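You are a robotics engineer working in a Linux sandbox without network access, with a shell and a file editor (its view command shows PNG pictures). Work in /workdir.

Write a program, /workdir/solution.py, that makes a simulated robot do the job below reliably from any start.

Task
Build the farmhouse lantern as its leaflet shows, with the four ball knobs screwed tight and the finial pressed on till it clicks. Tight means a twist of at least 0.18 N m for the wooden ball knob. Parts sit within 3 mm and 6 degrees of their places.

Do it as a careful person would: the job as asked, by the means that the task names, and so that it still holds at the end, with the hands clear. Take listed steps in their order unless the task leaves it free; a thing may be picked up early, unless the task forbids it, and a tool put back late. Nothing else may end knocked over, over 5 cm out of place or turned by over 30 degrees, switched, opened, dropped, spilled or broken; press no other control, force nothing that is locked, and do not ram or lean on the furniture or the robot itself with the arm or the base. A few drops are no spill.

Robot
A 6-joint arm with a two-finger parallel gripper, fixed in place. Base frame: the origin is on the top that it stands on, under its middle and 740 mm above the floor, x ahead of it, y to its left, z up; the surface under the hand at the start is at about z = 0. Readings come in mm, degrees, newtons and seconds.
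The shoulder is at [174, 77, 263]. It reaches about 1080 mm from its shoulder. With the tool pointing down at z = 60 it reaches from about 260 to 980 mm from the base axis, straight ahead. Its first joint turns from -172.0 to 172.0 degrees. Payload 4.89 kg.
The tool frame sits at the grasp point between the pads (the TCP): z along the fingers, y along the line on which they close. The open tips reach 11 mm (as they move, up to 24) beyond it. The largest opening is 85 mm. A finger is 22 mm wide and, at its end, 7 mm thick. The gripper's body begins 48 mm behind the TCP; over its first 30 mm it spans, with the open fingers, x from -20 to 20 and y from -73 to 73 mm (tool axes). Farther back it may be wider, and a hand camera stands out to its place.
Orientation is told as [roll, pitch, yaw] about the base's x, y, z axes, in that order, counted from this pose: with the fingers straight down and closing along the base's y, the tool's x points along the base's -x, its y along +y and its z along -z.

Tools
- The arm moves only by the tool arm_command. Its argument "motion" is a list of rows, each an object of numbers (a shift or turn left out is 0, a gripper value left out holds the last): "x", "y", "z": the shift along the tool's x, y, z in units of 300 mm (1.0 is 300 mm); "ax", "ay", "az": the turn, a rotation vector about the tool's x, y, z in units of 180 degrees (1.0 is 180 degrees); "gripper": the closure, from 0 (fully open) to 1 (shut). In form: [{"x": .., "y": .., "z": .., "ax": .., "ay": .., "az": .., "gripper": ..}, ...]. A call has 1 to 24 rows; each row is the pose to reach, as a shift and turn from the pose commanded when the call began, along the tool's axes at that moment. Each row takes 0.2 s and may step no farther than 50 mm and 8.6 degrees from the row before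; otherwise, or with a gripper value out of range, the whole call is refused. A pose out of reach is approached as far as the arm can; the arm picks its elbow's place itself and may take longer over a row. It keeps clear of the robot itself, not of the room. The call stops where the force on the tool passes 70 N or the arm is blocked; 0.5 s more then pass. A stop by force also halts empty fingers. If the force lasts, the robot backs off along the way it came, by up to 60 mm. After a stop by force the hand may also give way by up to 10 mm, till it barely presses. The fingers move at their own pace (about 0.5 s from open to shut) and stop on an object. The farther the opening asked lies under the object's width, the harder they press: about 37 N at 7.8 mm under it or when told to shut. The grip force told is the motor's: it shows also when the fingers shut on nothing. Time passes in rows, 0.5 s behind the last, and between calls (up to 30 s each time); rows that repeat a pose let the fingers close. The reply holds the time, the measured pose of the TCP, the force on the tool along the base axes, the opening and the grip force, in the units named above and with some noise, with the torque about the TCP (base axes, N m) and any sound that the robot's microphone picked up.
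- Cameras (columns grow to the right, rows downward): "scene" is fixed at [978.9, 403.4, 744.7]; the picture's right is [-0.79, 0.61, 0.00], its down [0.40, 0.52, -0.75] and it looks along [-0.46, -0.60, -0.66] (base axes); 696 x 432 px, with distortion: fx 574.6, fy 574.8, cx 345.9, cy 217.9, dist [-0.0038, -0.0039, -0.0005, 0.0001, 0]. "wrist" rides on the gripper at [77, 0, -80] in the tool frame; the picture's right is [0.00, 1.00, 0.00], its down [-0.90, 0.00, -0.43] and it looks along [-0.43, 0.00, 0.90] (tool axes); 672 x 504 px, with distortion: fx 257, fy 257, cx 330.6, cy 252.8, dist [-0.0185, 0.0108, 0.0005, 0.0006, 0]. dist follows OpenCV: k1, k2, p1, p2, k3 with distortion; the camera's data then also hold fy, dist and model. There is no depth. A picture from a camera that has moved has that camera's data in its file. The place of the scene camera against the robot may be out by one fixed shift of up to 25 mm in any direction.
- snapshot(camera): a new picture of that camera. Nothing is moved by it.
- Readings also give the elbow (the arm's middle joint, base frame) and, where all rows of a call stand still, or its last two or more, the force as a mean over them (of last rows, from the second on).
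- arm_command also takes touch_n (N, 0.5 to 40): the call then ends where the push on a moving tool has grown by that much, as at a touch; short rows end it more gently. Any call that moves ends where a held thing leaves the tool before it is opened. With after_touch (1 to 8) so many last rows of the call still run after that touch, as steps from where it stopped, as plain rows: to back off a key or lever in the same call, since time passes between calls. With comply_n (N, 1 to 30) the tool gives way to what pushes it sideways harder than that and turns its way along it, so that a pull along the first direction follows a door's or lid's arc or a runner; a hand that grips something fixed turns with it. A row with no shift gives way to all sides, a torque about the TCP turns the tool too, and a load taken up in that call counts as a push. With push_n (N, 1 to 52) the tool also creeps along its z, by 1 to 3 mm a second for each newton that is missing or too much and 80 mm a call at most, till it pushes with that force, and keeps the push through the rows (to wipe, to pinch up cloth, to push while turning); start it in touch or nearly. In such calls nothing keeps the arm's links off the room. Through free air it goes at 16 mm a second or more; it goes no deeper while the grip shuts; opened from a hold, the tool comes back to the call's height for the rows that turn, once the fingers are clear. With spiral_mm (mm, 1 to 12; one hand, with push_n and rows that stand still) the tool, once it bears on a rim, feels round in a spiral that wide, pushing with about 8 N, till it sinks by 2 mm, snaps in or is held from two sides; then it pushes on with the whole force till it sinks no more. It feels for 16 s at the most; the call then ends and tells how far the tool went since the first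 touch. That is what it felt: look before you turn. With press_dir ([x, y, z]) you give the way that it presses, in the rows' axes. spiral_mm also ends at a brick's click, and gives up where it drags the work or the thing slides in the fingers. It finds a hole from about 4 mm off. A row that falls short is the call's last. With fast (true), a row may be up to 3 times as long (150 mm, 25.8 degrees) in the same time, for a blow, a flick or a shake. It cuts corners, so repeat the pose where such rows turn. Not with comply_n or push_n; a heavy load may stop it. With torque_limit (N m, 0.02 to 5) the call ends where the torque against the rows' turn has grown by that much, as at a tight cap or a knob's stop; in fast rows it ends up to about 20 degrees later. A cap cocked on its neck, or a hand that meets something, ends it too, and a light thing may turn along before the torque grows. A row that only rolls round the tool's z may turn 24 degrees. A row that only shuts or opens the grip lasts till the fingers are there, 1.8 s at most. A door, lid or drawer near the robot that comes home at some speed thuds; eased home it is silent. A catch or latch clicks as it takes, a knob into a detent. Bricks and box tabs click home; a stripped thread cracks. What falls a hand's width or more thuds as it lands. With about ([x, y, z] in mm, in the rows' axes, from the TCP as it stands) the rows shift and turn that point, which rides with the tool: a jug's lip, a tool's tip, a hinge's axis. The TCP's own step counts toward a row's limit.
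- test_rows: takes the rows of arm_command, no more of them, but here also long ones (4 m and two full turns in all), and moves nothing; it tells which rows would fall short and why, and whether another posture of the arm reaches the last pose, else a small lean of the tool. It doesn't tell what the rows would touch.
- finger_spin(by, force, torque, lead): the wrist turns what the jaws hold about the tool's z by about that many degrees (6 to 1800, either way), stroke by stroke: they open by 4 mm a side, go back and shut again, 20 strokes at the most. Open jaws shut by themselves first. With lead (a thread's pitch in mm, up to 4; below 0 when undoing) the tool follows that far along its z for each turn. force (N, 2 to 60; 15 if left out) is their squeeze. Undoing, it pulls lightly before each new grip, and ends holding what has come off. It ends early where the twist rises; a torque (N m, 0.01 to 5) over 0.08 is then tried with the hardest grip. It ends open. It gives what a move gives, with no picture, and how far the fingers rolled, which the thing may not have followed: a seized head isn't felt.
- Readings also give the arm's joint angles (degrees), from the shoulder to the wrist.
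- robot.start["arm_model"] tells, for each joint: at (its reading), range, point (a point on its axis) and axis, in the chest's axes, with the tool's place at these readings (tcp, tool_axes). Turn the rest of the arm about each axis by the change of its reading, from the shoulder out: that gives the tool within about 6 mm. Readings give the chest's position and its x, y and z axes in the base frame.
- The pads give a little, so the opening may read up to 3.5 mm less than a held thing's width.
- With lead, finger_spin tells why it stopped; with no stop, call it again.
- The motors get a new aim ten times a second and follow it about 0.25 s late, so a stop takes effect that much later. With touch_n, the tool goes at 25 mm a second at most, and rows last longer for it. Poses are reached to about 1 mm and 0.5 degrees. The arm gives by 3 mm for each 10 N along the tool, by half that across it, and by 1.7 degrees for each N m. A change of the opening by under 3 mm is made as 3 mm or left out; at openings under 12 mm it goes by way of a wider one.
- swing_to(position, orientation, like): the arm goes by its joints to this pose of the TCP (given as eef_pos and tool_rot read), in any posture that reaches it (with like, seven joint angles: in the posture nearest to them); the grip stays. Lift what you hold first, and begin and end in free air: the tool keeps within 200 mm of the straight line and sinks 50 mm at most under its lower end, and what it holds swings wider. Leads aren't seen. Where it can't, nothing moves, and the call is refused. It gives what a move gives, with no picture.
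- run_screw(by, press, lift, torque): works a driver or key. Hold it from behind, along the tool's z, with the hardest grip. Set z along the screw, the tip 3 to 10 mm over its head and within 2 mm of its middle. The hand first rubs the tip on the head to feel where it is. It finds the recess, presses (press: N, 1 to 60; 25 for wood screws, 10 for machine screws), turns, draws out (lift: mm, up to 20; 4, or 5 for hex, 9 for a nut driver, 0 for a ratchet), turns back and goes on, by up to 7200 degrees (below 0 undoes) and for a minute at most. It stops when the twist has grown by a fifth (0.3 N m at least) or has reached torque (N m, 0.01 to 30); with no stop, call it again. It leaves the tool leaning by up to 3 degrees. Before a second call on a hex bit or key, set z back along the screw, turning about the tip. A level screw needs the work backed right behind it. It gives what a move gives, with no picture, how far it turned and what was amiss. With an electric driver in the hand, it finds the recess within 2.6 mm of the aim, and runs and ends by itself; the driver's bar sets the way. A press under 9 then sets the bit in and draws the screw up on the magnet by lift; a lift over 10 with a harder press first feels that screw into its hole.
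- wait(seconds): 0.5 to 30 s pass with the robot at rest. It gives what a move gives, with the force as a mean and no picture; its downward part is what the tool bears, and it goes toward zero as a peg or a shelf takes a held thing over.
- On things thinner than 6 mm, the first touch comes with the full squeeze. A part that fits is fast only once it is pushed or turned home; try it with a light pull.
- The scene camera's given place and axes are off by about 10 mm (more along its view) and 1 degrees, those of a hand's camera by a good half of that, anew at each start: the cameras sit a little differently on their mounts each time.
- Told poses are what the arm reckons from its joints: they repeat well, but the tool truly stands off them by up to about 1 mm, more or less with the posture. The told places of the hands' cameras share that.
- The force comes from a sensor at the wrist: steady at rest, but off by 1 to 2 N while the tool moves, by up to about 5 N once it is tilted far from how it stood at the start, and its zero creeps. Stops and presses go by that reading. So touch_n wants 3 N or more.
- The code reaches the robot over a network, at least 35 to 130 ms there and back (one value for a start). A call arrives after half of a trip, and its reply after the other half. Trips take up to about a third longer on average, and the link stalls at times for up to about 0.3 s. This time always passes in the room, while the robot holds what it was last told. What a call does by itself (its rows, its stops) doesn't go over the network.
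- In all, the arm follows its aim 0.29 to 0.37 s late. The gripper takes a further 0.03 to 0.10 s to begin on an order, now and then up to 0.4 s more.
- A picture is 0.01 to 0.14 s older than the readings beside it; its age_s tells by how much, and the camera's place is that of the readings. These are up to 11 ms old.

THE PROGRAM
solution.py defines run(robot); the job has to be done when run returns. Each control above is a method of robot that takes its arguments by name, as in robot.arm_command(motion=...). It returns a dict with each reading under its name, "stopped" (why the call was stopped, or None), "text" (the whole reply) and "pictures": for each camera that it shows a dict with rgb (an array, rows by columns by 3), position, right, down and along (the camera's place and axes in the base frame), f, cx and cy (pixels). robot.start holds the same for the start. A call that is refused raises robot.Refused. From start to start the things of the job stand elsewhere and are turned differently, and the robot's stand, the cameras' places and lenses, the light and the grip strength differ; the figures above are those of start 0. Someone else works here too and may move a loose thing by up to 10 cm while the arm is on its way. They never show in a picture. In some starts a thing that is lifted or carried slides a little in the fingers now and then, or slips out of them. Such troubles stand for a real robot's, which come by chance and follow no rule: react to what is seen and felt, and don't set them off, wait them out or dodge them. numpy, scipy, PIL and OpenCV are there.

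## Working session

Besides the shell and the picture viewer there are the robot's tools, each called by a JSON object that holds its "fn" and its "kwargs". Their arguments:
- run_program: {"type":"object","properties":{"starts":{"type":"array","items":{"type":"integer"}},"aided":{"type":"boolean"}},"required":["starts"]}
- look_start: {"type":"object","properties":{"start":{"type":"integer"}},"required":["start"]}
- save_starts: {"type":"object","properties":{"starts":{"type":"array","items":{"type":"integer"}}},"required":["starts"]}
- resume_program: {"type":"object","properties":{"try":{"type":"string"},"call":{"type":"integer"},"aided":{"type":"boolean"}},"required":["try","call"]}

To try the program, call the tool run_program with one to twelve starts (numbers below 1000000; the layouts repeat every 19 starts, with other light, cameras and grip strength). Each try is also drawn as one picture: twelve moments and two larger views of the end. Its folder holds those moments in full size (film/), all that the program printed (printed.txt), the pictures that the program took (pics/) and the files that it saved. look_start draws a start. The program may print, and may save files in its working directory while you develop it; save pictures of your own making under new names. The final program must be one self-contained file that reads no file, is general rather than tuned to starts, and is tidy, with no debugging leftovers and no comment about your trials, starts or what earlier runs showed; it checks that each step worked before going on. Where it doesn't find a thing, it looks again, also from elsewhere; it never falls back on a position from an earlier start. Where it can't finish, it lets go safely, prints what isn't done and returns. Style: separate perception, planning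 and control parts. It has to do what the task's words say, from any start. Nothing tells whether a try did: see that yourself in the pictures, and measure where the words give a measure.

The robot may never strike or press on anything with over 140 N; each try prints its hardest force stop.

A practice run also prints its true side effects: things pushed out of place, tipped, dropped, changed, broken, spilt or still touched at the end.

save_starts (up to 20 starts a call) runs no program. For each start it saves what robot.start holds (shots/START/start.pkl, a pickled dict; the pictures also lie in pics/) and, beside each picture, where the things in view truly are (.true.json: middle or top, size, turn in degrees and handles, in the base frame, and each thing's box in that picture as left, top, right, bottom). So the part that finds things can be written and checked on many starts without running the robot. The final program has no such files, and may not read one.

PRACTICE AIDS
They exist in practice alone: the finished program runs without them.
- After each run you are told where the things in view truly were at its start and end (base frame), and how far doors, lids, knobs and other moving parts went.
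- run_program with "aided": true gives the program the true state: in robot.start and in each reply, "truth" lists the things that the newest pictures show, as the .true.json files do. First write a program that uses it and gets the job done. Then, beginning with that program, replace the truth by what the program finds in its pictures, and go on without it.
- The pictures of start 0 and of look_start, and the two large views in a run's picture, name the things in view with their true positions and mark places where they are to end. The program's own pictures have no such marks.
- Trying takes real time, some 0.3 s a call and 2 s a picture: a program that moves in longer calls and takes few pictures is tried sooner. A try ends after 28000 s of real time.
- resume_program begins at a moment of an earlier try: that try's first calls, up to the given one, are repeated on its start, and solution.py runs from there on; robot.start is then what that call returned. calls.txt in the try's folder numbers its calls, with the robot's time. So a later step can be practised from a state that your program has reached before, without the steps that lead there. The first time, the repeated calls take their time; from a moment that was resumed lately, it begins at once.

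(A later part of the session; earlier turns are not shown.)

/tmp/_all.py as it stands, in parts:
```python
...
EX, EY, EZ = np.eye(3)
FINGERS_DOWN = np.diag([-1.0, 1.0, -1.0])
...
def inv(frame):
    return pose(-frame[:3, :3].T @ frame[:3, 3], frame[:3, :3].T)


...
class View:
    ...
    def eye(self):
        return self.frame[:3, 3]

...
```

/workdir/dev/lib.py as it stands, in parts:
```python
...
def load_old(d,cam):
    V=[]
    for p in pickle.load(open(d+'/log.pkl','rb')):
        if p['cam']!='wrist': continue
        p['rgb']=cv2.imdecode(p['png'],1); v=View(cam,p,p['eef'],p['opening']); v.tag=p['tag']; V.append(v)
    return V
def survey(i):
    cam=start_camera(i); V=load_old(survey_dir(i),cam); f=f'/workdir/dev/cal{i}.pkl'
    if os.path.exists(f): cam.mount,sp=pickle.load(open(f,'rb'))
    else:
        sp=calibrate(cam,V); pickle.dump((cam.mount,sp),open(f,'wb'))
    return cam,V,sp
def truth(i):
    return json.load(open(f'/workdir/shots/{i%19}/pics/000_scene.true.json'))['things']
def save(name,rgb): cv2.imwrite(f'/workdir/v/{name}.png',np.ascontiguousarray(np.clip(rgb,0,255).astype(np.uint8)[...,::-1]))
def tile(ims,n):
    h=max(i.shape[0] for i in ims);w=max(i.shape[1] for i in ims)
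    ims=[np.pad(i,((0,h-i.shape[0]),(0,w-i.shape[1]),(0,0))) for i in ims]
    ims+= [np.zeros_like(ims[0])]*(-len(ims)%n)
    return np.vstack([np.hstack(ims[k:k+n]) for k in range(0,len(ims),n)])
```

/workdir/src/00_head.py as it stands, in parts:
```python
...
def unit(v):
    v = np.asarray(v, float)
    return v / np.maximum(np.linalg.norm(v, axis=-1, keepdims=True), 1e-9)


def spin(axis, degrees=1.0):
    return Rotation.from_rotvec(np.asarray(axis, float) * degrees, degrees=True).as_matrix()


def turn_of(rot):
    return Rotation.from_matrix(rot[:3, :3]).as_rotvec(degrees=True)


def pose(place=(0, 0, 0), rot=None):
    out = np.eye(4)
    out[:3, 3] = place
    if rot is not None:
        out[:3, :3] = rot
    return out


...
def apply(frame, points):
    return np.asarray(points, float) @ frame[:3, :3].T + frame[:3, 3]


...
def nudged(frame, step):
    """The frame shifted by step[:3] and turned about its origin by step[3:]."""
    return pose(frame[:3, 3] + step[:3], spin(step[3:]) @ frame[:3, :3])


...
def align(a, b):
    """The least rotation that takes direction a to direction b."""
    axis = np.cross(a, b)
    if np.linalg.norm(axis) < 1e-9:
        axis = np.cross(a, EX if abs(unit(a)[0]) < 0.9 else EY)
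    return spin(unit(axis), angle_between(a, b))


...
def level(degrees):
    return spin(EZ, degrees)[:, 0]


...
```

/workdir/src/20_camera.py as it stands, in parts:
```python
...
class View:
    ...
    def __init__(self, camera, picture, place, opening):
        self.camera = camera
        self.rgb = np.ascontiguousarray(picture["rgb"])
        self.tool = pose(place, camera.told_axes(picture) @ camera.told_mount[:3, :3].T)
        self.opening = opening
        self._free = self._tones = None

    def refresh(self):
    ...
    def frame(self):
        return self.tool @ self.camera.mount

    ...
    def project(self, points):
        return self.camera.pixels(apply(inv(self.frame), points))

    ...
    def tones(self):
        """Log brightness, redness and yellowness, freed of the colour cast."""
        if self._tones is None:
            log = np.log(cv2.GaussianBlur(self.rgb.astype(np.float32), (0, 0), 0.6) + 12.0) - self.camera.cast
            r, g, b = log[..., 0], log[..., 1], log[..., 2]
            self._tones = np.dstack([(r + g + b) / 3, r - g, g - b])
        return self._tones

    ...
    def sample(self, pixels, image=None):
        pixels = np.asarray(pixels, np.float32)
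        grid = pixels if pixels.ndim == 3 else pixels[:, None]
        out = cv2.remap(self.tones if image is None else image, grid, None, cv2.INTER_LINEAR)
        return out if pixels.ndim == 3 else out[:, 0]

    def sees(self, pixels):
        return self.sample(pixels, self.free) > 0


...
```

View /workdir/runs/008_start12/film.png

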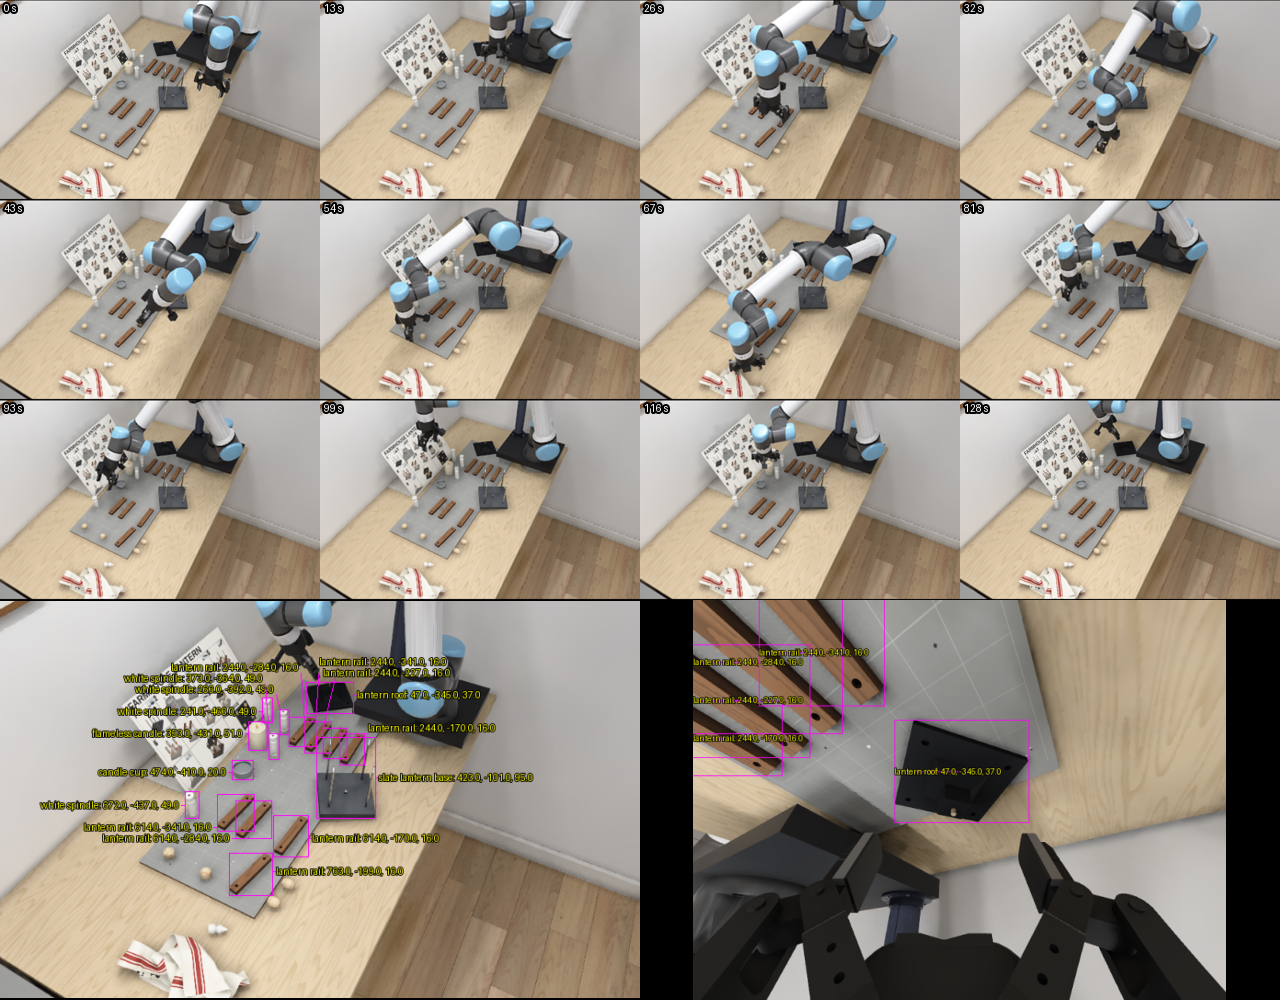

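```bash
cd /workdir; cat > /tmp/a.py <<'E'
exec(open('/workdir/dev/lib.py').read())
s=pickle.load(open('/workdir/shots/12/start.pkl','rb'));m=s['arm_model'];ch=np.array(s['chest position'])
def fk(q):
    T=np.eye(4);pts=[]
    for k in range(7):
        P=np.array(m['point'][k])+ch;pts.append(apply(T,P))
        R=spin(m['axis'][k],q[k]-m['at'][k]);T=T@pose(P-R@P,R)
    return T@pose(np.array(m['tcp'])+ch,np.array(m['tool_axes']).T),np.array(pts)
for p,r in [([369.0, 12.6, 289.0],[-0.2, -24.7, -59.0]),([378.3, -4.6, 290.1],[-1.2, -23.6, -48.6]),([130,-400,290],[0,0,-170]),([300,-280,290],[0,0,-170]),([400,-130,290],[0,0,70])]:
    G=pose(p,Rotation.from_euler('xyz',r,degrees=True).as_matrix()@FINGERS_DOWN)
    f=lambda q:np.r_[(fk(q)[0]-G)[:3,3],turn_of(fk(q)[0]@inv(G))*3]
    q=least_squares(f,m['at']).x;print(q,fk(q)[1][3:5].ravel())
cam,V0,sp=survey(12);V=load_old('/workdir/runs/008_start12',cam)
tg=dict(base=([423,-101,100],130),knob=([775,-105,14],55),knob2=([817,-293,24],28),finial=([917,-190,11],35),rail=([614,-310,20],80),spindle=([672,-437,50],55),cup=([474,-410,20],45),candle=([353,-431,55],60),roof=([47,-345,30],100))
def crop(v,c,r,n=330):
    d=unit(np.array(c)-v.eye);a=unit(np.cross(d,EZ));b=np.cross(d,a)
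    u,w=np.meshgrid(np.linspace(-r,r,n),np.linspace(-r,r,n))
    return cv2.remap(v.rgb,v.project(c+u[...,None]*a+w[...,None]*b).astype('f4'),None,cv2.INTER_CUBIC)
ims=[crop(v,*tg[v.tag]) for v in V if v.tag in('knob','knob2','finial','spindle','cup','candle','roof')]
ims=[255*(i/255.)**(0.5 if k>=len(ims)-4 else 1) for k,i in enumerate(ims)]
save('a',tile(ims[:11]+ims[11:15]+ims[16:20]+ims[21:25]+[crop(V[5],*tg['base'])],6))
E
python3 /tmp/a.py
```

```text
[ -7.84 -30.64  -0.   142.69 127.99 109.13  48.5 ] [-154.96   36.54  628.64  205.05  -12.92  481.51]
[-14.51 -32.1    0.   143.66 130.81 103.99  31.96] [-158.21   63.43  623.01  194.8   -27.83  478.96]
[-99.15 -10.73  -0.   123.   112.27  90.    70.84] [  78.17   77.15  680.57   20.56 -281.09  532.09]
[-70.51 -16.74  -0.   127.34 110.61  90.    99.49] [  24.43  117.83  669.99  146.95 -228.1   532.09]
[ -42.4   -17.5    -0.    127.84  110.35   90.   -112.4 ] [ -31.     91.44  668.33  240.54 -156.36  532.09]
```

View /workdir/v/a.png

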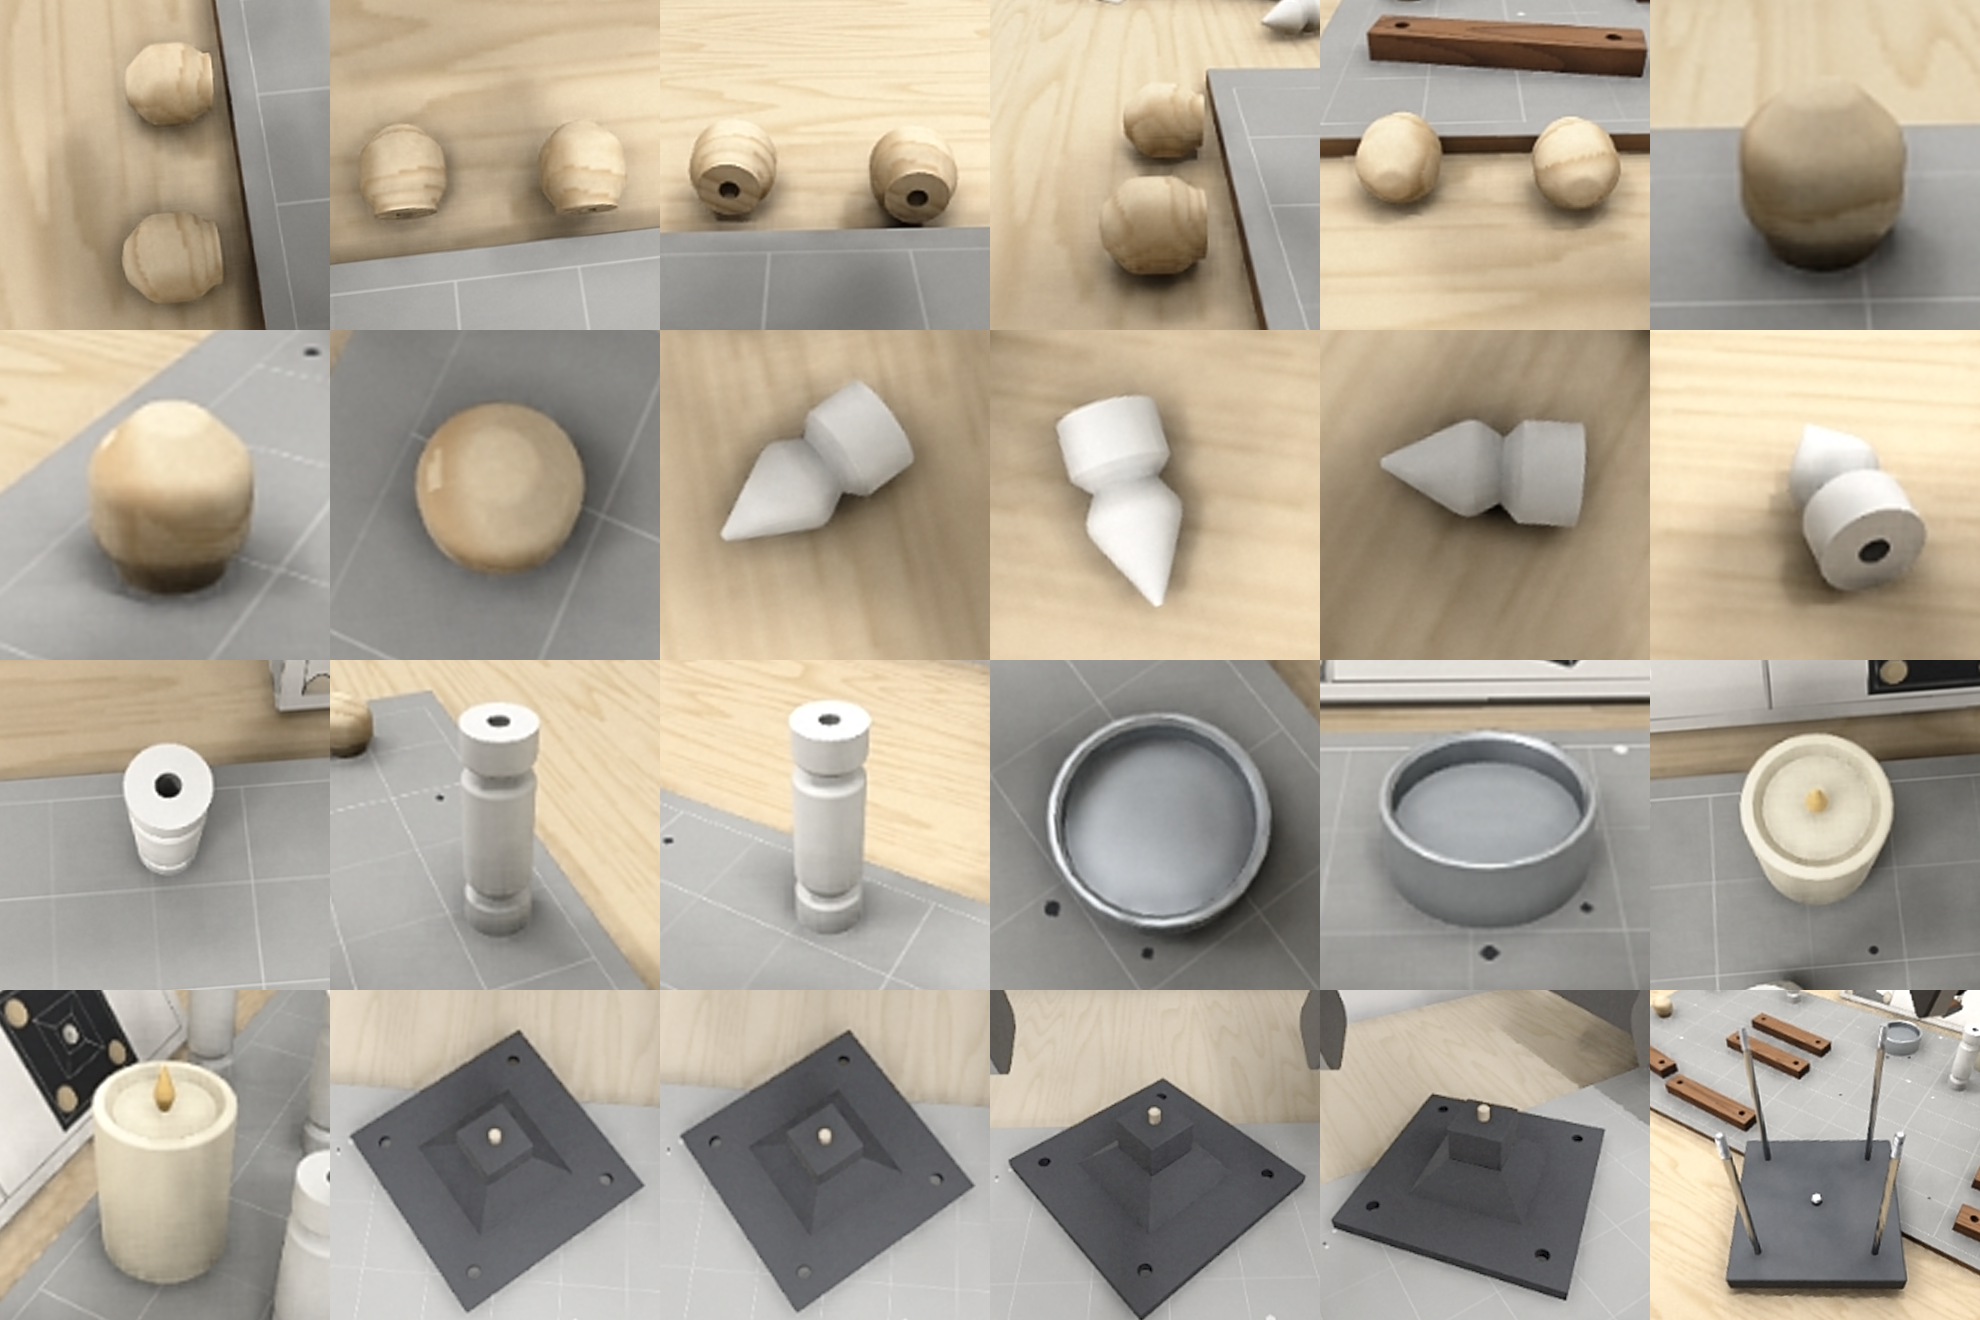

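```bash
cd /workdir
cat > src/11_solids.py <<'E'


class Lathe:
    """A turned solid about an upright axis; its profile (radius, height) runs from the foot's middle to the top's."""

    def __init__(self, profile, at=(0.0, 0.0), spacing=2.0):
        self.profile = np.array(profile, float)
        self.at = np.array([*at, 0.0])
        self.spacing = spacing
        self.runs = np.diff(self.profile, axis=0)
        self.normals = unit(self.runs)[:, ::-1] * (1, -1)

    def distance(self, points):
        local = points - self.at
        flat = np.stack([np.hypot(local[..., 0], local[..., 1]), local[..., 2]], -1)[..., None, :] - self.profile[:-1]
        share = np.clip((flat * self.runs).sum(-1) / (self.runs ** 2).sum(-1), 0, 1)
        gap = np.linalg.norm(flat - share[..., None] * self.runs, axis=-1).min(-1)
        rise = flat[..., 1] / np.where(self.runs[:, 1] == 0, 1e-9, self.runs[:, 1])
        crossings = ((rise >= 0) & (rise < 1) & (flat[..., 0] < rise * self.runs[:, 0])).sum(-1)
        return np.where(crossings % 2 == 1, -gap, gap)

    def edges(self, eye):
        """Points and tangents of the outline and the sharp rims, as seen from the eye."""
        eye = eye - self.at
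        reach, bearing = np.hypot(*eye[:2]), np.arctan2(eye[1], eye[0])
        points, tangents = [], []
        for start, run, normal in zip(self.profile, self.runs, self.normals):
            cosine = (start[0] - normal[1] / normal[0] * (eye[2] - start[1])) / reach if abs(normal[0]) > 0.1 else 2.0
            if abs(cosine) < 0.98:
                count = int(np.clip(np.linalg.norm(run) / self.spacing, 1, 30))
                line = start + run * ((np.arange(count) + 0.5) / count)[:, None]
                for angle in bearing + np.arccos(cosine) * np.array([-1, 1]):
                    plane = np.array([[np.cos(angle), np.sin(angle), 0], EZ])
                    points.append(line @ plane)
                    tangents.append(np.tile(unit(run) @ plane, (count, 1)))
        for (radius, height), below, above in zip(self.profile[1:], self.normals, self.normals[1:]):
            if below[0] * above[1] - below[1] * above[0] <= 0 or radius < 1:
                continue
            angles = np.linspace(0, 2 * np.pi, int(np.clip(6.3 * radius / self.spacing, 12, 48)), endpoint=False)
            out = np.c_[np.cos(angles), np.sin(angles), 0 * angles]
            facing = [n[0] * (out @ eye - radius) + n[1] * (eye[2] - height) > 0 for n in (below, above)]
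            shown = facing[0] | facing[1] if below @ above < 0.4 else facing[0] ^ facing[1]
            points.append((radius * out + height * EZ)[shown])
            tangents.append(np.cross(EZ, out)[shown])
        return np.vstack(points) + self.at, np.vstack(tangents)


class Block:
    """A box, or a box that narrows upwards."""

    def __init__(self, foot, low, high, top=None, spacing=4.0):
        signs = np.array([(1, 1), (-1, 1), (-1, -1), (1, -1)]) / 2
        self.corners = np.vstack([np.c_[signs * foot, [low] * 4], np.c_[signs * (top or foot), [high] * 4]])
        faces = [(3, 2, 1, 0), (4, 5, 6, 7)] + [(k, (k + 1) % 4, 4 + (k + 1) % 4, 4 + k) for k in range(4)]
        corners = self.corners[np.array(faces)]
        self.normals = unit(np.cross(corners[:, 1] - corners[:, 0], corners[:, 2] - corners[:, 1]))
        self.offsets = (self.normals * corners[:, 0]).sum(1)
        points, tangents, sides = [], [], []
        for (i, first), (j, second) in itertools.combinations(enumerate(faces), 2):
            shared = sorted(set(first) & set(second))
            if len(shared) == 2:
                a, b = self.corners[shared]
                count = max(int(np.linalg.norm(b - a) / spacing), 1)
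                points += list(a + (b - a) * ((np.arange(count) + 0.5) / count)[:, None])
                tangents += [unit(b - a)] * count
                sides += [(i, j)] * count
        self.points, self.tangents, self.sides = np.array(points), np.array(tangents), np.array(sides)

    def distance(self, points):
        beyond = points @ self.normals.T - self.offsets
        return np.linalg.norm(np.maximum(beyond, 0), axis=-1) + np.minimum(beyond.max(-1), 0)

    def edges(self, eye):
        shown = (self.normals @ eye > self.offsets)[self.sides].any(1)
        return self.points[shown], self.tangents[shown]


class Bore:
    """The mouth of a hole in a level face that looks up (+1) or down (-1)."""

    def __init__(self, place, radius, facing):
        angles = np.linspace(0, 2 * np.pi, 20, endpoint=False)
        out = np.c_[np.cos(angles), np.sin(angles), 0 * angles]
        self.place, self.facing = np.array(place, float), facing
        self.points, self.tangents = self.place + radius * out, np.cross(EZ, out)

    def edges(self, eye):
        count = len(self.points) if unit(eye - self.place)[2] * self.facing > 0.25 else 0
        return self.points[:count], self.tangents[:count]


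@dataclass(eq=False)
class Shape:
    name: str
    solids: list
    bores: list
    height: float
    radius: float

    def distance(self, points):
        return np.min([solid.distance(points) for solid in self.solids], axis=0)

    def edges(self, eye):
        points, tangents = zip(*(piece.edges(eye) for piece in self.solids + self.bores))
        return np.vstack(points), np.vstack(tangents)


@dataclass(eq=False)
class Part:
    """A shape at a pose; the shape's origin is the middle of its foot."""
    shape: Shape
    pose: np.ndarray
    score: float = 0.0

    @property
    def axis(self):
        return self.pose[:3, 2]

    @property
    def middle(self):
        return self.at(self.shape.height / 2)

    def at(self, height, x=0.0, y=0.0):
        return apply(self.pose, (x, y, height))

    def moved(self, frame):
        return Part(self.shape, frame @ self.pose, self.score)

    def distance(self, points):
        """Distance from the part's surface; it is exact only within 40 mm."""
        local = apply(inv(self.pose), points)
        out = np.maximum(np.hypot(local[..., 0], local[..., 1]) - self.shape.radius,
                         np.maximum(-local[..., 2], local[..., 2] - self.shape.height))
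        near = out < 40
        if near.any():
            out[near] = self.shape.distance(local[near])
        return out
E
cat > src/12_kit.py <<'E'


ROD_OFFSET, ROD_TOP, SLAB_TOP, BORE = 52.0, 178.0, 16.0, 3.6
ROD_PLACES = [(x * ROD_OFFSET, y * ROD_OFFSET) for x, y in ((1, 1), (-1, 1), (-1, -1), (1, -1))]

BASE = Shape("base", [Block((150, 150), 0, SLAB_TOP, spacing=5), Lathe([(0, 16), (4, 16), (4, 22), (0, 22)])]
             + [Lathe([(0, 16), (3, 16), (3, 177), (2, 178), (0, 178)], at, 4) for at in ROD_PLACES], [], ROD_TOP, 107)
CUP = Shape("cup", [Lathe([(0, 0), (29.3, 0), (29.3, 22), (26, 22), (26, 8), (0, 8)])], [], 22, 30)
CANDLE = Shape("candle", [Lathe([(0, 0), (25, 0), (25, 70), (20, 70), (19, 66), (0, 66)], spacing=3),
                          Lathe([(0, 66), (1.5, 68), (3.3, 73), (0, 84)])], [], 84, 25)
RAIL = Shape("rail", [Block((128, 24), 0, 14)],
             [Bore((x, 0, z), BORE, up) for x in (-ROD_OFFSET, ROD_OFFSET) for z, up in ((0, -1), (14, 1))], 14, 66)
SPINDLE = Shape("spindle", [Lathe([(0, 0), (12, 0), (12, 10), (9, 12), (9, 15), (11.5, 18), (11.5, 62), (9, 65), (9, 68),
                                   (12, 70), (12, 80), (0, 80)])],
                [Bore((0, 0, 0), BORE, -1), Bore((0, 0, 80), BORE, 1)], 80, 12)
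ROOF = Shape("roof", [Block((134, 134), 0, 6), Block((70, 70), 6, 30, (32, 32)), Block((30, 30), 30, 48),
                      Lathe([(0, 48), (3, 48), (3, 55), (2, 56), (0, 56)])],
             [Bore((*at, 6), BORE, 1) for at in ROD_PLACES], 56, 95)
KNOB = Shape("knob", [Lathe([(0, 0), (10, 0), (10, 3), (14, 10), (14, 19), (10.5, 26), (5, 30), (0, 30)])],
             [Bore((0, 0, 0), 3.3, -1)], 30, 14)
FINIAL = Shape("finial", [Lathe([(0, 0), (11, 0), (11, 12), (6, 16), (10, 22), (9, 26), (0.5, 42), (0, 42)])],
               [Bore((0, 0, 0), 3.0, -1)], 42, 11)
E
cat > src/21_fit.py <<'E'


SIGHT_STEPS = np.array([2.0, 4, 7, 11, 16, 22, 29, 37, 46, 57, 70, 85, 103, 125, 150])


@dataclass
class Evidence:
    """The edges that pictures show next to a part's outline."""
    offsets: np.ndarray       # pixels from the outline, three candidates for each point
    strengths: np.ndarray
    by_part: np.ndarray       # how the outline's points move in the picture when the part is nudged
    by_mount: np.ndarray      # the same for the camera's mount
    source: np.ndarray        # which view each point is from

    def weigh(self, moved, blur):
        """For each point: how well an edge supports it, and where that edge is."""
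        likely = self.strengths * np.exp(-0.5 * ((self.offsets - moved[:, None]) / blur) ** 2)
        total = likely.sum(1)
        return total / (total + 0.15), (likely * self.offsets).sum(1) / (total + 1e-9)

    def support(self, moved):
        return (self.strengths * np.exp(-0.5 * ((self.offsets - moved[:, None]) / 0.8) ** 2)).max(1)


def visible_outline(part, view, others=()):
    eye = view.eye
    points, tangents = part.shape.edges(apply(inv(part.pose), eye))
    points, tangents = apply(part.pose, points), tangents @ part.pose[:3, :3].T
    if len(points):
        keep = view.sees(view.project(points)) & (points[:, 2] > -1e3)
        points, tangents = points[keep], tangents[keep]
    if len(points):
        towards = unit(eye - points)
        sight = points[:, None] + towards[:, None] * SIGHT_STEPS[:, None]
        keep = abs((towards * tangents).sum(1)) < 0.97
        keep &= part.distance(sight[:, SIGHT_STEPS < part.shape.height + part.shape.radius]).min(1) > -0.35
        for other in others:
            if other is not part:
                keep &= other.distance(sight).min(1) > 0.5
        points, tangents = points[keep], tangents[keep]
    return points, tangents


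def gather(part, views, span, others=()):
    """Looks for edges within span pixels of the part's outline."""
    steps = np.arange(-span - 1, span + 1.01, 0.5)
    rows = []
    for index, view in enumerate(views):
        points, tangents = visible_outline(part, view, others)
        if len(points) < 6:
            continue
        pixels = view.project(points)
        slopes = (view.project(points[:, None] + 0.1 * np.eye(3)) - pixels[:, None]) / 0.1
        along = unit(np.einsum("nk,nkj->nj", tangents, slopes))
        across = along[:, ::-1] * (1, -1)
        line = pixels[:, None] + across[:, None] * steps[:, None]
        colour = np.mean([view.sample(line + side * along[:, None], view.smooth) for side in (-1, 0, 1)], axis=0)
        change = (colour[:, 2:] - colour[:, :-2]) / (colour.mean((1, 2), keepdims=True) + 25)
        grey = change.mean(2)
        edge = np.sqrt(grey ** 2 + 1.5 * ((change - grey[..., None]) ** 2).sum(2)) * view.sees(line[:, 1:-1])
        before, here, after = edge[:, :-2], edge[:, 1:-1], edge[:, 2:]
        peaks = np.where((here > before) & (here >= after) & (before * after > 0), here, 0)
        offsets = steps[2:-2] + 0.25 * (before - after) / np.minimum(before - 2 * here + after, -1e-6)
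        best = np.argsort(-peaks, axis=1)[:, :3]
        peaks = np.take_along_axis(peaks, best, 1) ** 2
        shift = np.einsum("nkj,nj->nk", slopes, across)
        turning = np.radians(1.0)
        rows.append((np.clip(np.take_along_axis(offsets, best, 1), -99, 99), peaks / (peaks + 0.04 ** 2),
                     np.c_[shift, np.cross(points - part.pose[:3, 3], shift) * turning],
                     -np.c_[shift @ view.tool[:3, :3], np.cross(points - view.eye, shift) @ view.tool[:3, :3] * turning],
                     np.full(len(points), index)))
    return Evidence(*(np.concatenate(column) for column in zip(*rows))) if rows else None


def stiffness(shift, turn, frame=None):
    """How firmly a fit is held to its first guess, given the guess's doubts along and about the frame's axes."""
    axes = np.kron(np.eye(2), np.eye(3) if frame is None else frame[:3, :3])
    return axes @ np.diag(1 / np.r_[np.broadcast_to(shift, 3), np.broadcast_to(turn, 3)] ** 2) @ axes.T


def fit(part, views, held_by, spans=(5, 3, 2), others=()):
    """The part, moved till its outline lies on the edges in the views; its score tells how well (0 to 1)."""
    guess, part = part.pose, Part(part.shape, part.pose)
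    for span in spans:
        evidence = gather(part, views, span, others)
        if evidence is None:
            return Part(part.shape, guess)
        astray = np.r_[part.pose[:3, 3] - guess[:3, 3], turn_of(part.pose @ inv(guess))]
        step = np.zeros(6)
        for blur in np.geomspace(span / 2, max(span / 6, 0.5), 7):
            weight, offset = evidence.weigh(evidence.by_part @ step, blur)
            weighted = evidence.by_part.T * weight * 0.5
            step = np.linalg.solve(weighted @ evidence.by_part + held_by, weighted @ offset - held_by @ astray)
        support = evidence.support(evidence.by_part @ step)
        part = Part(part.shape, nudged(part.pose, step), float(support.sum() / (len(support) + 5)))
    return part


def refine_mount(camera, sightings, others):
    """Improves the camera's calibration from parts that were each fitted in several views: (part, views) pairs."""
    normal, pull = stiffness(1.5, 0.2), np.zeros(6)
    for part, views in sightings:
        evidence = gather(part, views, 2, others)
        if evidence is not None:
            weight, offset = evidence.weigh(np.zeros(len(evidence.offsets)), 0.6)
            slopes = np.c_[evidence.by_mount, evidence.by_part]
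            both, right = slopes.T * weight @ slopes, slopes.T * weight @ offset
            share = both[:6, 6:] @ np.linalg.inv(both[6:, 6:] + stiffness(5.0, 2.0))
            normal += both[:6, :6] - share @ both[6:, :6]
            pull += right[:6] - share @ right[6:]
    camera.mount = nudged(camera.mount, np.linalg.solve(normal, pull))
E
python3 - <<'E'
import re
p='/workdir/src/20_camera.py';s=open(p).read()
s=s.replace("""        self.opening = opening
""","""        self.opening = opening
        self.smooth = cv2.GaussianBlur(self.rgb.astype(np.float32), (0, 0), 0.6)
""").replace("np.log(cv2.GaussianBlur(self.rgb.astype(np.float32), (0, 0), 0.6) + 12.0)","np.log(self.smooth + 12.0)")
open(p,'w').write(s)
E
cat >> dev/lib.py <<'E'
def crop(v,c,r,n=330,parts=(),others=(),gamma=1,col=(0,255,0)):
    c=np.array(c,float);d=unit(c-v.eye);a=np.cross(d,EZ) if abs(d[2])<.995 else EX;a=unit(a);b=np.cross(d,a)
    u,w=np.meshgrid(np.linspace(-r,r,n),np.linspace(-r,r,n))
    o=cv2.remap(v.rgb,v.project(c+u[...,None]*a+w[...,None]*b).astype('f4'),None,cv2.INTER_CUBIC)
    o=(255*(o/255.)**gamma).astype(np.uint8)
    for p in parts:
        P=visible_outline(p,v,others)[0]-v.eye;P=P*((c-v.eye)@d/(P@d))[:,None]+v.eye-c
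        for x,y in zip(P@a,P@b): cv2.circle(o,(int(((x+r)/2/r*(n-1))*8),int(((y+r)/2/r*(n-1))*8)),7,col,-1,shift=3)
    return o
def lying(shape,c,h,mid=None):
    R=align(EZ,level(h));return Part(shape,pose(np.array(c)-R[:,2]*(mid or shape.height/2),R))
E
cat > dev/meas.py <<'E'
exec(open('/workdir/dev/lib.py').read())
cam,V0,sp=survey(12);V=load_old('/workdir/runs/008_start12',cam)
W=lambda t:[v for v in V if v.tag==t]
P=dict(base=Part(BASE,pose([423,-107,5],spin(EX,-4)@spin(EZ,121))),knob=lying(KNOB,[745,-102,14],-90),knob2=Part(KNOB,pose([817,-293,9])),finial=lying(FINIAL,[917,-190,11],100),rail=Part(RAIL,pose([614,-284,9],spin(EZ,176))),
 spindle=Part(SPINDLE,pose([672,-437,9])),cup=Part(CUP,pose([474,-410,9])),candle=Part(CANDLE,pose([353,-431,9])),roof=Part(ROOF,pose([47,-345,9],spin(EZ,-140))))
P['finial']=max((fit(lying(FINIAL,[917,-190,11],h),W('finial'),stiffness((5,5,1),(8,8,8)),(9,5,3)) for h in range(0,360,15)),key=lambda p:p.score)
for k in P:
    t=time.time();P[k]=fit(P[k],W(k),stiffness(3,3),(6,4,3,2));print(k,P[k].pose[:3,3],P[k].axis*57.3,'%.2f %.2fs'%(P[k].score,time.time()-t))
def dims(k,make,x0,its=4,views=None):
    x=np.array(x0,float);p=P[k];views=views or W(k)
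    for it in range(its):
        p=fit(Part(make(x),p.pose),views,stiffness(3,3),(2,))
        # shape slopes by moving the outline points
        ev=gather(p,views,2.5);cols=[]
        for j in range(len(x)):
            y=x.copy();y[j]+=.02;q=make(y);col=[]
            for v in views:
                a,t=visible_outline(p,v)
                if len(a)<6: continue
                b=apply(p.pose,q.edges(apply(inv(p.pose),v.eye))[0]);from scipy.spatial import cKDTree
                d,i=cKDTree(b).query(a);mv=(b[i]-a)/.02;mv[d>.08]=0;col.append(mv)
            cols.append((np.vstack(col)*ev.by_part[:,:3]).sum(1))
        J=np.c_[np.array(cols).T,ev.by_part];s=np.zeros(J.shape[1])
        for blur in (1.2,.9,.7,.6):
            w,o=ev.weigh(J@s,blur);s=np.linalg.solve((J.T*w)@J+np.eye(len(s))*1.,(J.T*w)@o)
        x+=s[:len(x)];p=Part(make(x),nudged(p.pose,s[len(x):]))
    p=fit(p,views,stiffness(3,3),(2,));P[k]=p;print(k,x,p.pose[:3,3],'%.2f'%p.score)
e=.013
dims('base',lambda x:Shape('b',[Block((x[0],x[0]),0,x[1],spacing=5.1),Lathe([(0,x[1]),(x[5],x[1]),(x[5],x[6]),(0,x[6])])]+[Lathe([(0,x[1]),(x[2],x[1]),(x[2],x[3]-1),(x[2]-1,x[3]),(0,x[3])],np.sign(a)*x[4],4) for a in ROD_PLACES],[],178,107),[150,16,3,178,52,4,22],6)
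dims('rail',lambda x:Shape('b',[Block((x[0],x[1]),0,x[2],spacing=4.1)],[Bore((s*x[3],0,x[2]),x[4],1) for s in(-1,1)],14,66),[128,24,14,52,3.6])
dims('cup',lambda x:Shape('b',[Lathe([(0,0),(x[0],0),(x[0],x[1]),(x[2],x[1]),(x[2],8),(0,8)])],[Bore((0,0,x[3]),x[2],1)],22,30),[29.3,22,26,8],6)
dims('candle',lambda x:Shape('b',[Lathe([(0,0),(x[0],0),(x[0],x[1]),(x[2],x[1]),(19,66),(0,66)],spacing=3)],[],84,25),[25,70,20],6)
dims('roof',lambda x:Shape('b',[Block((x[0],x[0]),0,x[1]),Block((x[2],x[2]),x[1],x[3],(x[4],x[4])),Block((x[4],x[4]),x[3],x[5]),Lathe([(0,x[5]),(x[6],x[5]),(x[6],x[7]-1),(x[6]-1,x[7]),(0,x[7])])],[Bore((*np.sign(a)*x[8],x[1]),x[9],1) for a in ROD_PLACES],56,95),[134,6,70,30,30,48,3,56,52,3.6],8)
dims('spindle',lambda x:Shape('b',[Lathe([(0,0),(x[0],0),(x[0],x[1]),(x[2],x[3]),(x[4],x[5]),(x[4],80-x[5]),(x[2],80-x[3]),(x[0],80-x[1]),(x[0],80),(0,80)])],[Bore((0,0,80),x[6],1)],80,12),[12,10,9,13,11.5,18,3.6],6)
dims('knob',lambda x:Shape('b',[Lathe([(0,0),(x[0],0),(x[0],x[1]),(x[2],x[3]),(x[2],x[4]),(x[5],x[6]),(x[7],x[8]),(0,x[8])])],[Bore((0,0,0),x[9],-1)],30,14),[10,3,14,10,19,10.5,26,5,30,3.3],8)
dims('finial',lambda x:Shape('b',[Lathe([(0,0),(x[0],0),(x[0],x[1]),(x[2],x[3]),(x[4],x[5]),(x[6],x[7]),(.5,x[8]),(0,x[8])])],[Bore((0,0,0),x[9],-1)],42,11),[11,12,6,16,10,22,9,26,42,3],8)
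ims=[]
for k,r,ids in [('base',125,(0,5)),('knob',24,(0,1,2)),('finial',30,(0,2)),('spindle',50,(1,)),('cup',40,(2,)),('candle',55,(1,)),('roof',100,(0,3))]:
    ims+=[crop(W(k)[i],P[k].middle,r,480,[P[k]],gamma=.5 if k=='roof' else 1) for i in ids]
save('a',tile(ims,4))
E
python3 dev/meas.py
```

```text
base [ 424.37 -107.77   10.99] [ 0.2   3.68 57.18] 0.59 0.32s
knob [743.61 -89.38  12.71] [  4.31 -56.76   6.56] 0.41 0.04s
knob2 [ 816.7  -294.76    8.93] [-0.4   1.72 57.27] 0.67 0.02s
finial [ 930.12 -205.08   11.09] [-24.13  51.96   1.13] 0.72 0.03s
rail [ 613.62 -285.19    8.85] [ 0.24  0.3  57.3 ] 0.64 0.02s
spindle [ 671.05 -438.19    9.32] [-0.01  0.08 57.3 ] 0.67 0.04s
cup [ 473.04 -410.48    6.64] [ 1.06 -2.96 57.21] 0.59 0.03s
candle [ 351.35 -432.53    8.8 ] [ 0.82  0.9  57.29] 0.60 0.04s
roof [  45.96 -345.17   10.44] [ 0.17  0.14 57.3 ] 0.64 0.10s
base [149.52  18.56   2.61 179.02  49.87   3.85  25.44] [ 424.38 -107.76    9.38] 0.79
rail [127.74  23.71  13.48  49.99   3.67] [ 613.6  -285.      9.44] 0.85
cup [28.59 21.28 25.44 12.65] [ 473.15 -410.76    8.85] 0.73
candle [24.77 67.85 20.23] [ 352.03 -432.02   10.63] 0.70
roof [133.78   7.49  70.19  25.06  31.65  47.18   2.75  55.39  50.07   3.66] [  46.07 -345.15    9.69] 0.78
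spindle [11.96 11.59  9.58 15.06 11.96 20.35  3.38] [ 670.98 -438.05    9.38] 0.74
knob [10.32  4.64 14.01  9.61 20.27 10.35 27.77  6.45 29.63  3.05] [742.98 -89.3   11.6 ] 0.46
finial [10.95 11.9   7.04 15.92 10.45 22.44  9.74 25.4  42.52  3.11] [ 930.17 -205.33   11.3 ] 0.81
```

View /workdir/v/a.png

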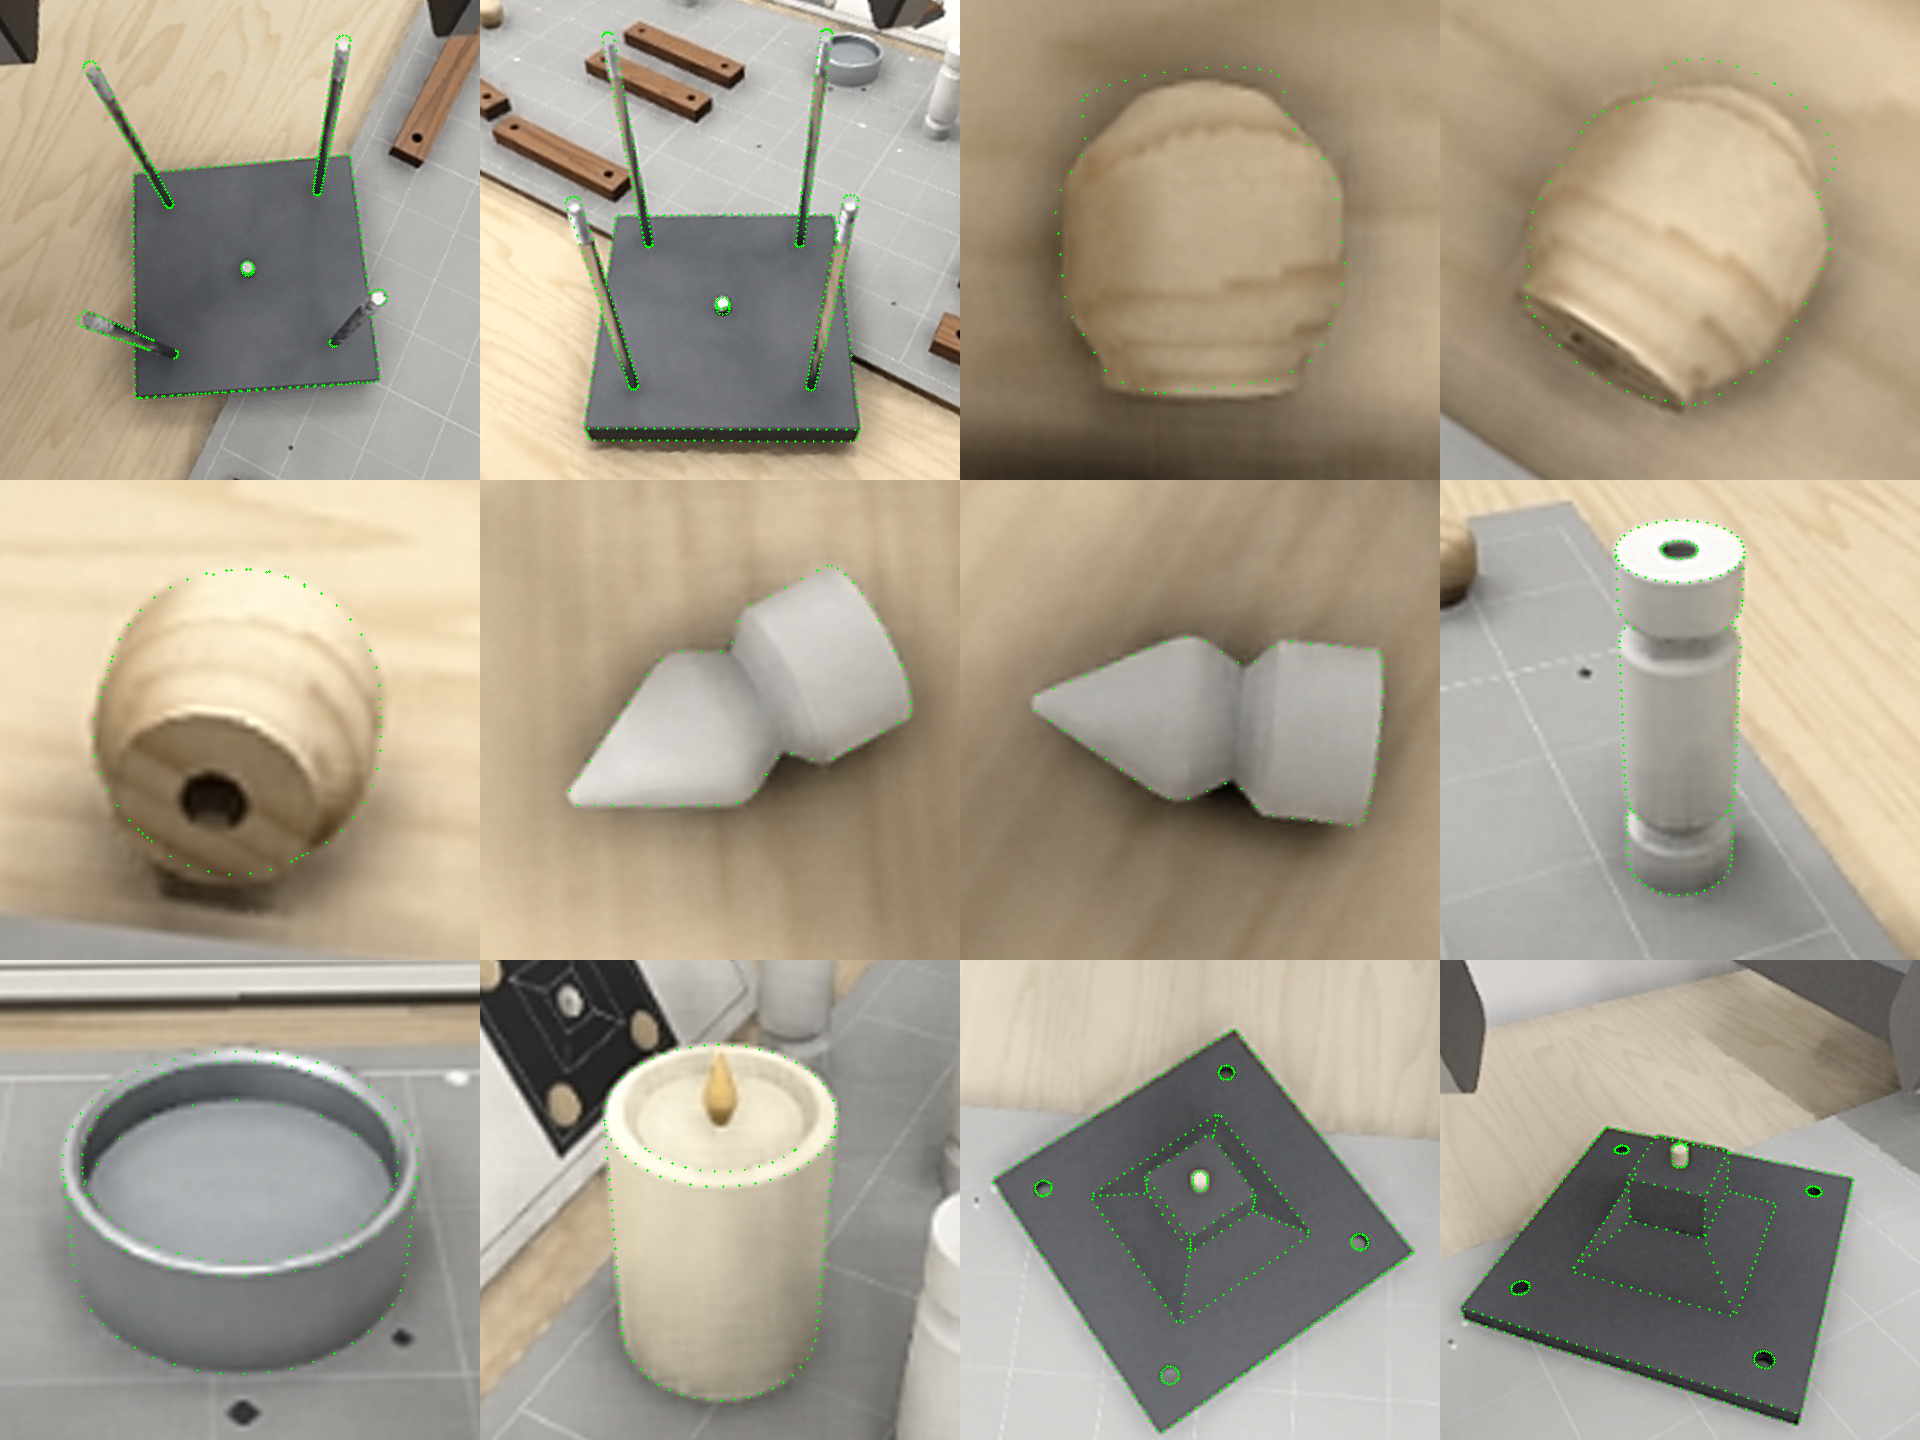

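```bash
cd /workdir; cat > src/12_kit.py <<'E'


ROD_OFFSET, ROD_TOP, SLAB_TOP, STUD_TOP, BORE = 50.0, 178.0, 22.0, 29.0, 3.65
CUP_FLOOR, ROOF_PLATE, ROOF_SEAT = 12.5, 8.0, 48.0
ROD_PLACES = [(x * ROD_OFFSET, y * ROD_OFFSET) for x, y in ((1, 1), (-1, 1), (-1, -1), (1, -1))]

BASE = Shape("base",
             [Block((149.7, 149.7), 4, SLAB_TOP, spacing=5),
              Lathe([(0, SLAB_TOP), (3.9, SLAB_TOP), (3.9, STUD_TOP - 1), (2.9, STUD_TOP), (0, STUD_TOP)])]
             + [Lathe([(0, SLAB_TOP), (2.8, SLAB_TOP), (2.8, ROD_TOP - 1), (2, ROD_TOP), (0, ROD_TOP)], at, 4)
                for at in ROD_PLACES], [], ROD_TOP, 107)
CUP = Shape("cup", [Lathe([(0, 0), (28.8, 0), (28.8, 21.5), (25.7, 21.5), (25.7, CUP_FLOOR), (0, CUP_FLOOR)])],
            [Bore((0, 0, CUP_FLOOR), 25.5, 1)], 22, 30)
CANDLE = Shape("candle", [Lathe([(0, 0), (24.9, 0), (24.9, 69.6), (20.2, 69.6), (19, 66), (0, 66)], spacing=3),
                          Lathe([(0, 66), (1.5, 68), (3.3, 73), (0, 84)])], [], 84, 25)
RAIL = Shape("rail", [Block((127.8, 23.8), 0, 13.9)],
             [Bore((x, 0, z), BORE, up) for x in (-ROD_OFFSET, ROD_OFFSET) for z, up in ((0, -1), (13.9, 1))], 14, 66)
SPINDLE = Shape("spindle",
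                [Lathe([(0, 0), (12, 0), (12, 12), (9.5, 15), (12, 20), (12, 60), (9.5, 65), (12, 68), (12, 80), (0, 80)])],
                [Bore((0, 0, 0), 3.45, -1), Bore((0, 0, 80), 3.45, 1)], 80, 12)
ROOF = Shape("roof",
             [Block((133.8, 133.8), 0, ROOF_PLATE), Block((70, 70), ROOF_PLATE, 26, (32, 32), spacing=9),
              Block((32, 32), 26, ROOF_SEAT), Lathe([(0, ROOF_SEAT), (2.8, ROOF_SEAT), (2.8, 55), (2, 56), (0, 56)])],
             [Bore((*at, ROOF_PLATE), BORE, 1) for at in ROD_PLACES], 56, 95)
KNOB = Shape("knob", [Lathe([(0, 0), (10, 0), (10, 3), (14, 10), (14, 19), (10.5, 26), (5, 30), (0, 30)])],
             [Bore((0, 0, 0), 3.3, -1)], 30, 14)
FINIAL = Shape("finial", [Lathe([(0, 0), (11, 0), (11, 12), (7, 16), (10.5, 22.5), (9.7, 25.5), (0.5, 42.4), (0, 42.4)])],
               [Bore((0, 0, 0), 3.1, -1)], 42, 11)
KIT = {BASE: 1, ROOF: 1, RAIL: 8, CANDLE: 1, CUP: 1, SPINDLE: 4, FINIAL: 1, KNOB: 4}
E
python3 - <<'E'
s=open('/workdir/dev/meas.py').read()
s=s.replace("[745,-102,14],-90","[745,-104,14],90").replace("[423,-107,5]","[424,-108,6]")
a=s.index("dims('base'");b=s.index("dims('knob'")
s=s[:a]+"dims('base',lambda x:Shape('b',[Block((x[0],x[0]),4,x[1],spacing=5.1),Lathe([(0,x[1]),(x[5],x[1]),(x[5],x[6]-1),(x[5]-1,x[6]),(0,x[6])])]+[Lathe([(0,x[1]),(x[2],x[1]),(x[2],x[3]-1),(x[7],x[3]),(0,x[3])],np.sign(a)*x[4],4) for a in ROD_PLACES],[],178,107),[150,22,2.8,178,50,3.9,29,2],6)\n"+s[b:s.index("dims('finial'")]
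s+="""ims=[]
for i in (0,1,2,3):ims.append(crop(W('knob')[i],P['knob'].middle,22,400,[P['knob']]))
for i,k in ((0,0),(1,1),(2,2),(2,3)):ims.append(crop(W('base')[i],P['base'].at(172,*ROD_PLACES[k]),14,400,[P['base']]))
save('a',tile(ims,4))
"""
open('/workdir/dev/meas2.py','w').write(s)
E
python3 dev/meas2.py | tail -11
```

```text
base [ 424.4  -108.04    5.85] [-0.75  4.26 57.14] 0.82 0.36s
knob [ 744.69 -118.49   14.56] [ 0.22 57.3  -0.5 ] 0.60 0.04s
knob2 [ 816.7  -294.76    8.93] [-0.4   1.72 57.27] 0.67 0.02s
finial [ 930.18 -205.3    11.21] [-24.    52.03  -0.03] 0.81 0.03s
rail [ 613.58 -285.19    9.03] [ 0.14  0.46 57.3 ] 0.85 0.02s
spindle [ 670.99 -438.04    9.38] [ 0.05 -0.02 57.3 ] 0.73 0.05s
cup [ 473.09 -410.75    8.41] [ 0.32 -0.83 57.29] 0.70 0.03s
candle [ 351.52 -432.39    9.23] [ 0.69  0.77 57.29] 0.64 0.04s
roof [  45.99 -345.12    9.06] [-0.01  0.08 57.3 ] 0.81 0.10s
base [149.54  22.42   2.6  179.27  49.91   3.56  31.65  -0.17] [ 424.42 -108.09    5.43] 0.80
knob [ 9.9   2.48 13.79  7.81 20.28  9.18 25.72  5.61 29.19  3.15] [ 744.68 -118.31   14.45] 0.70
```

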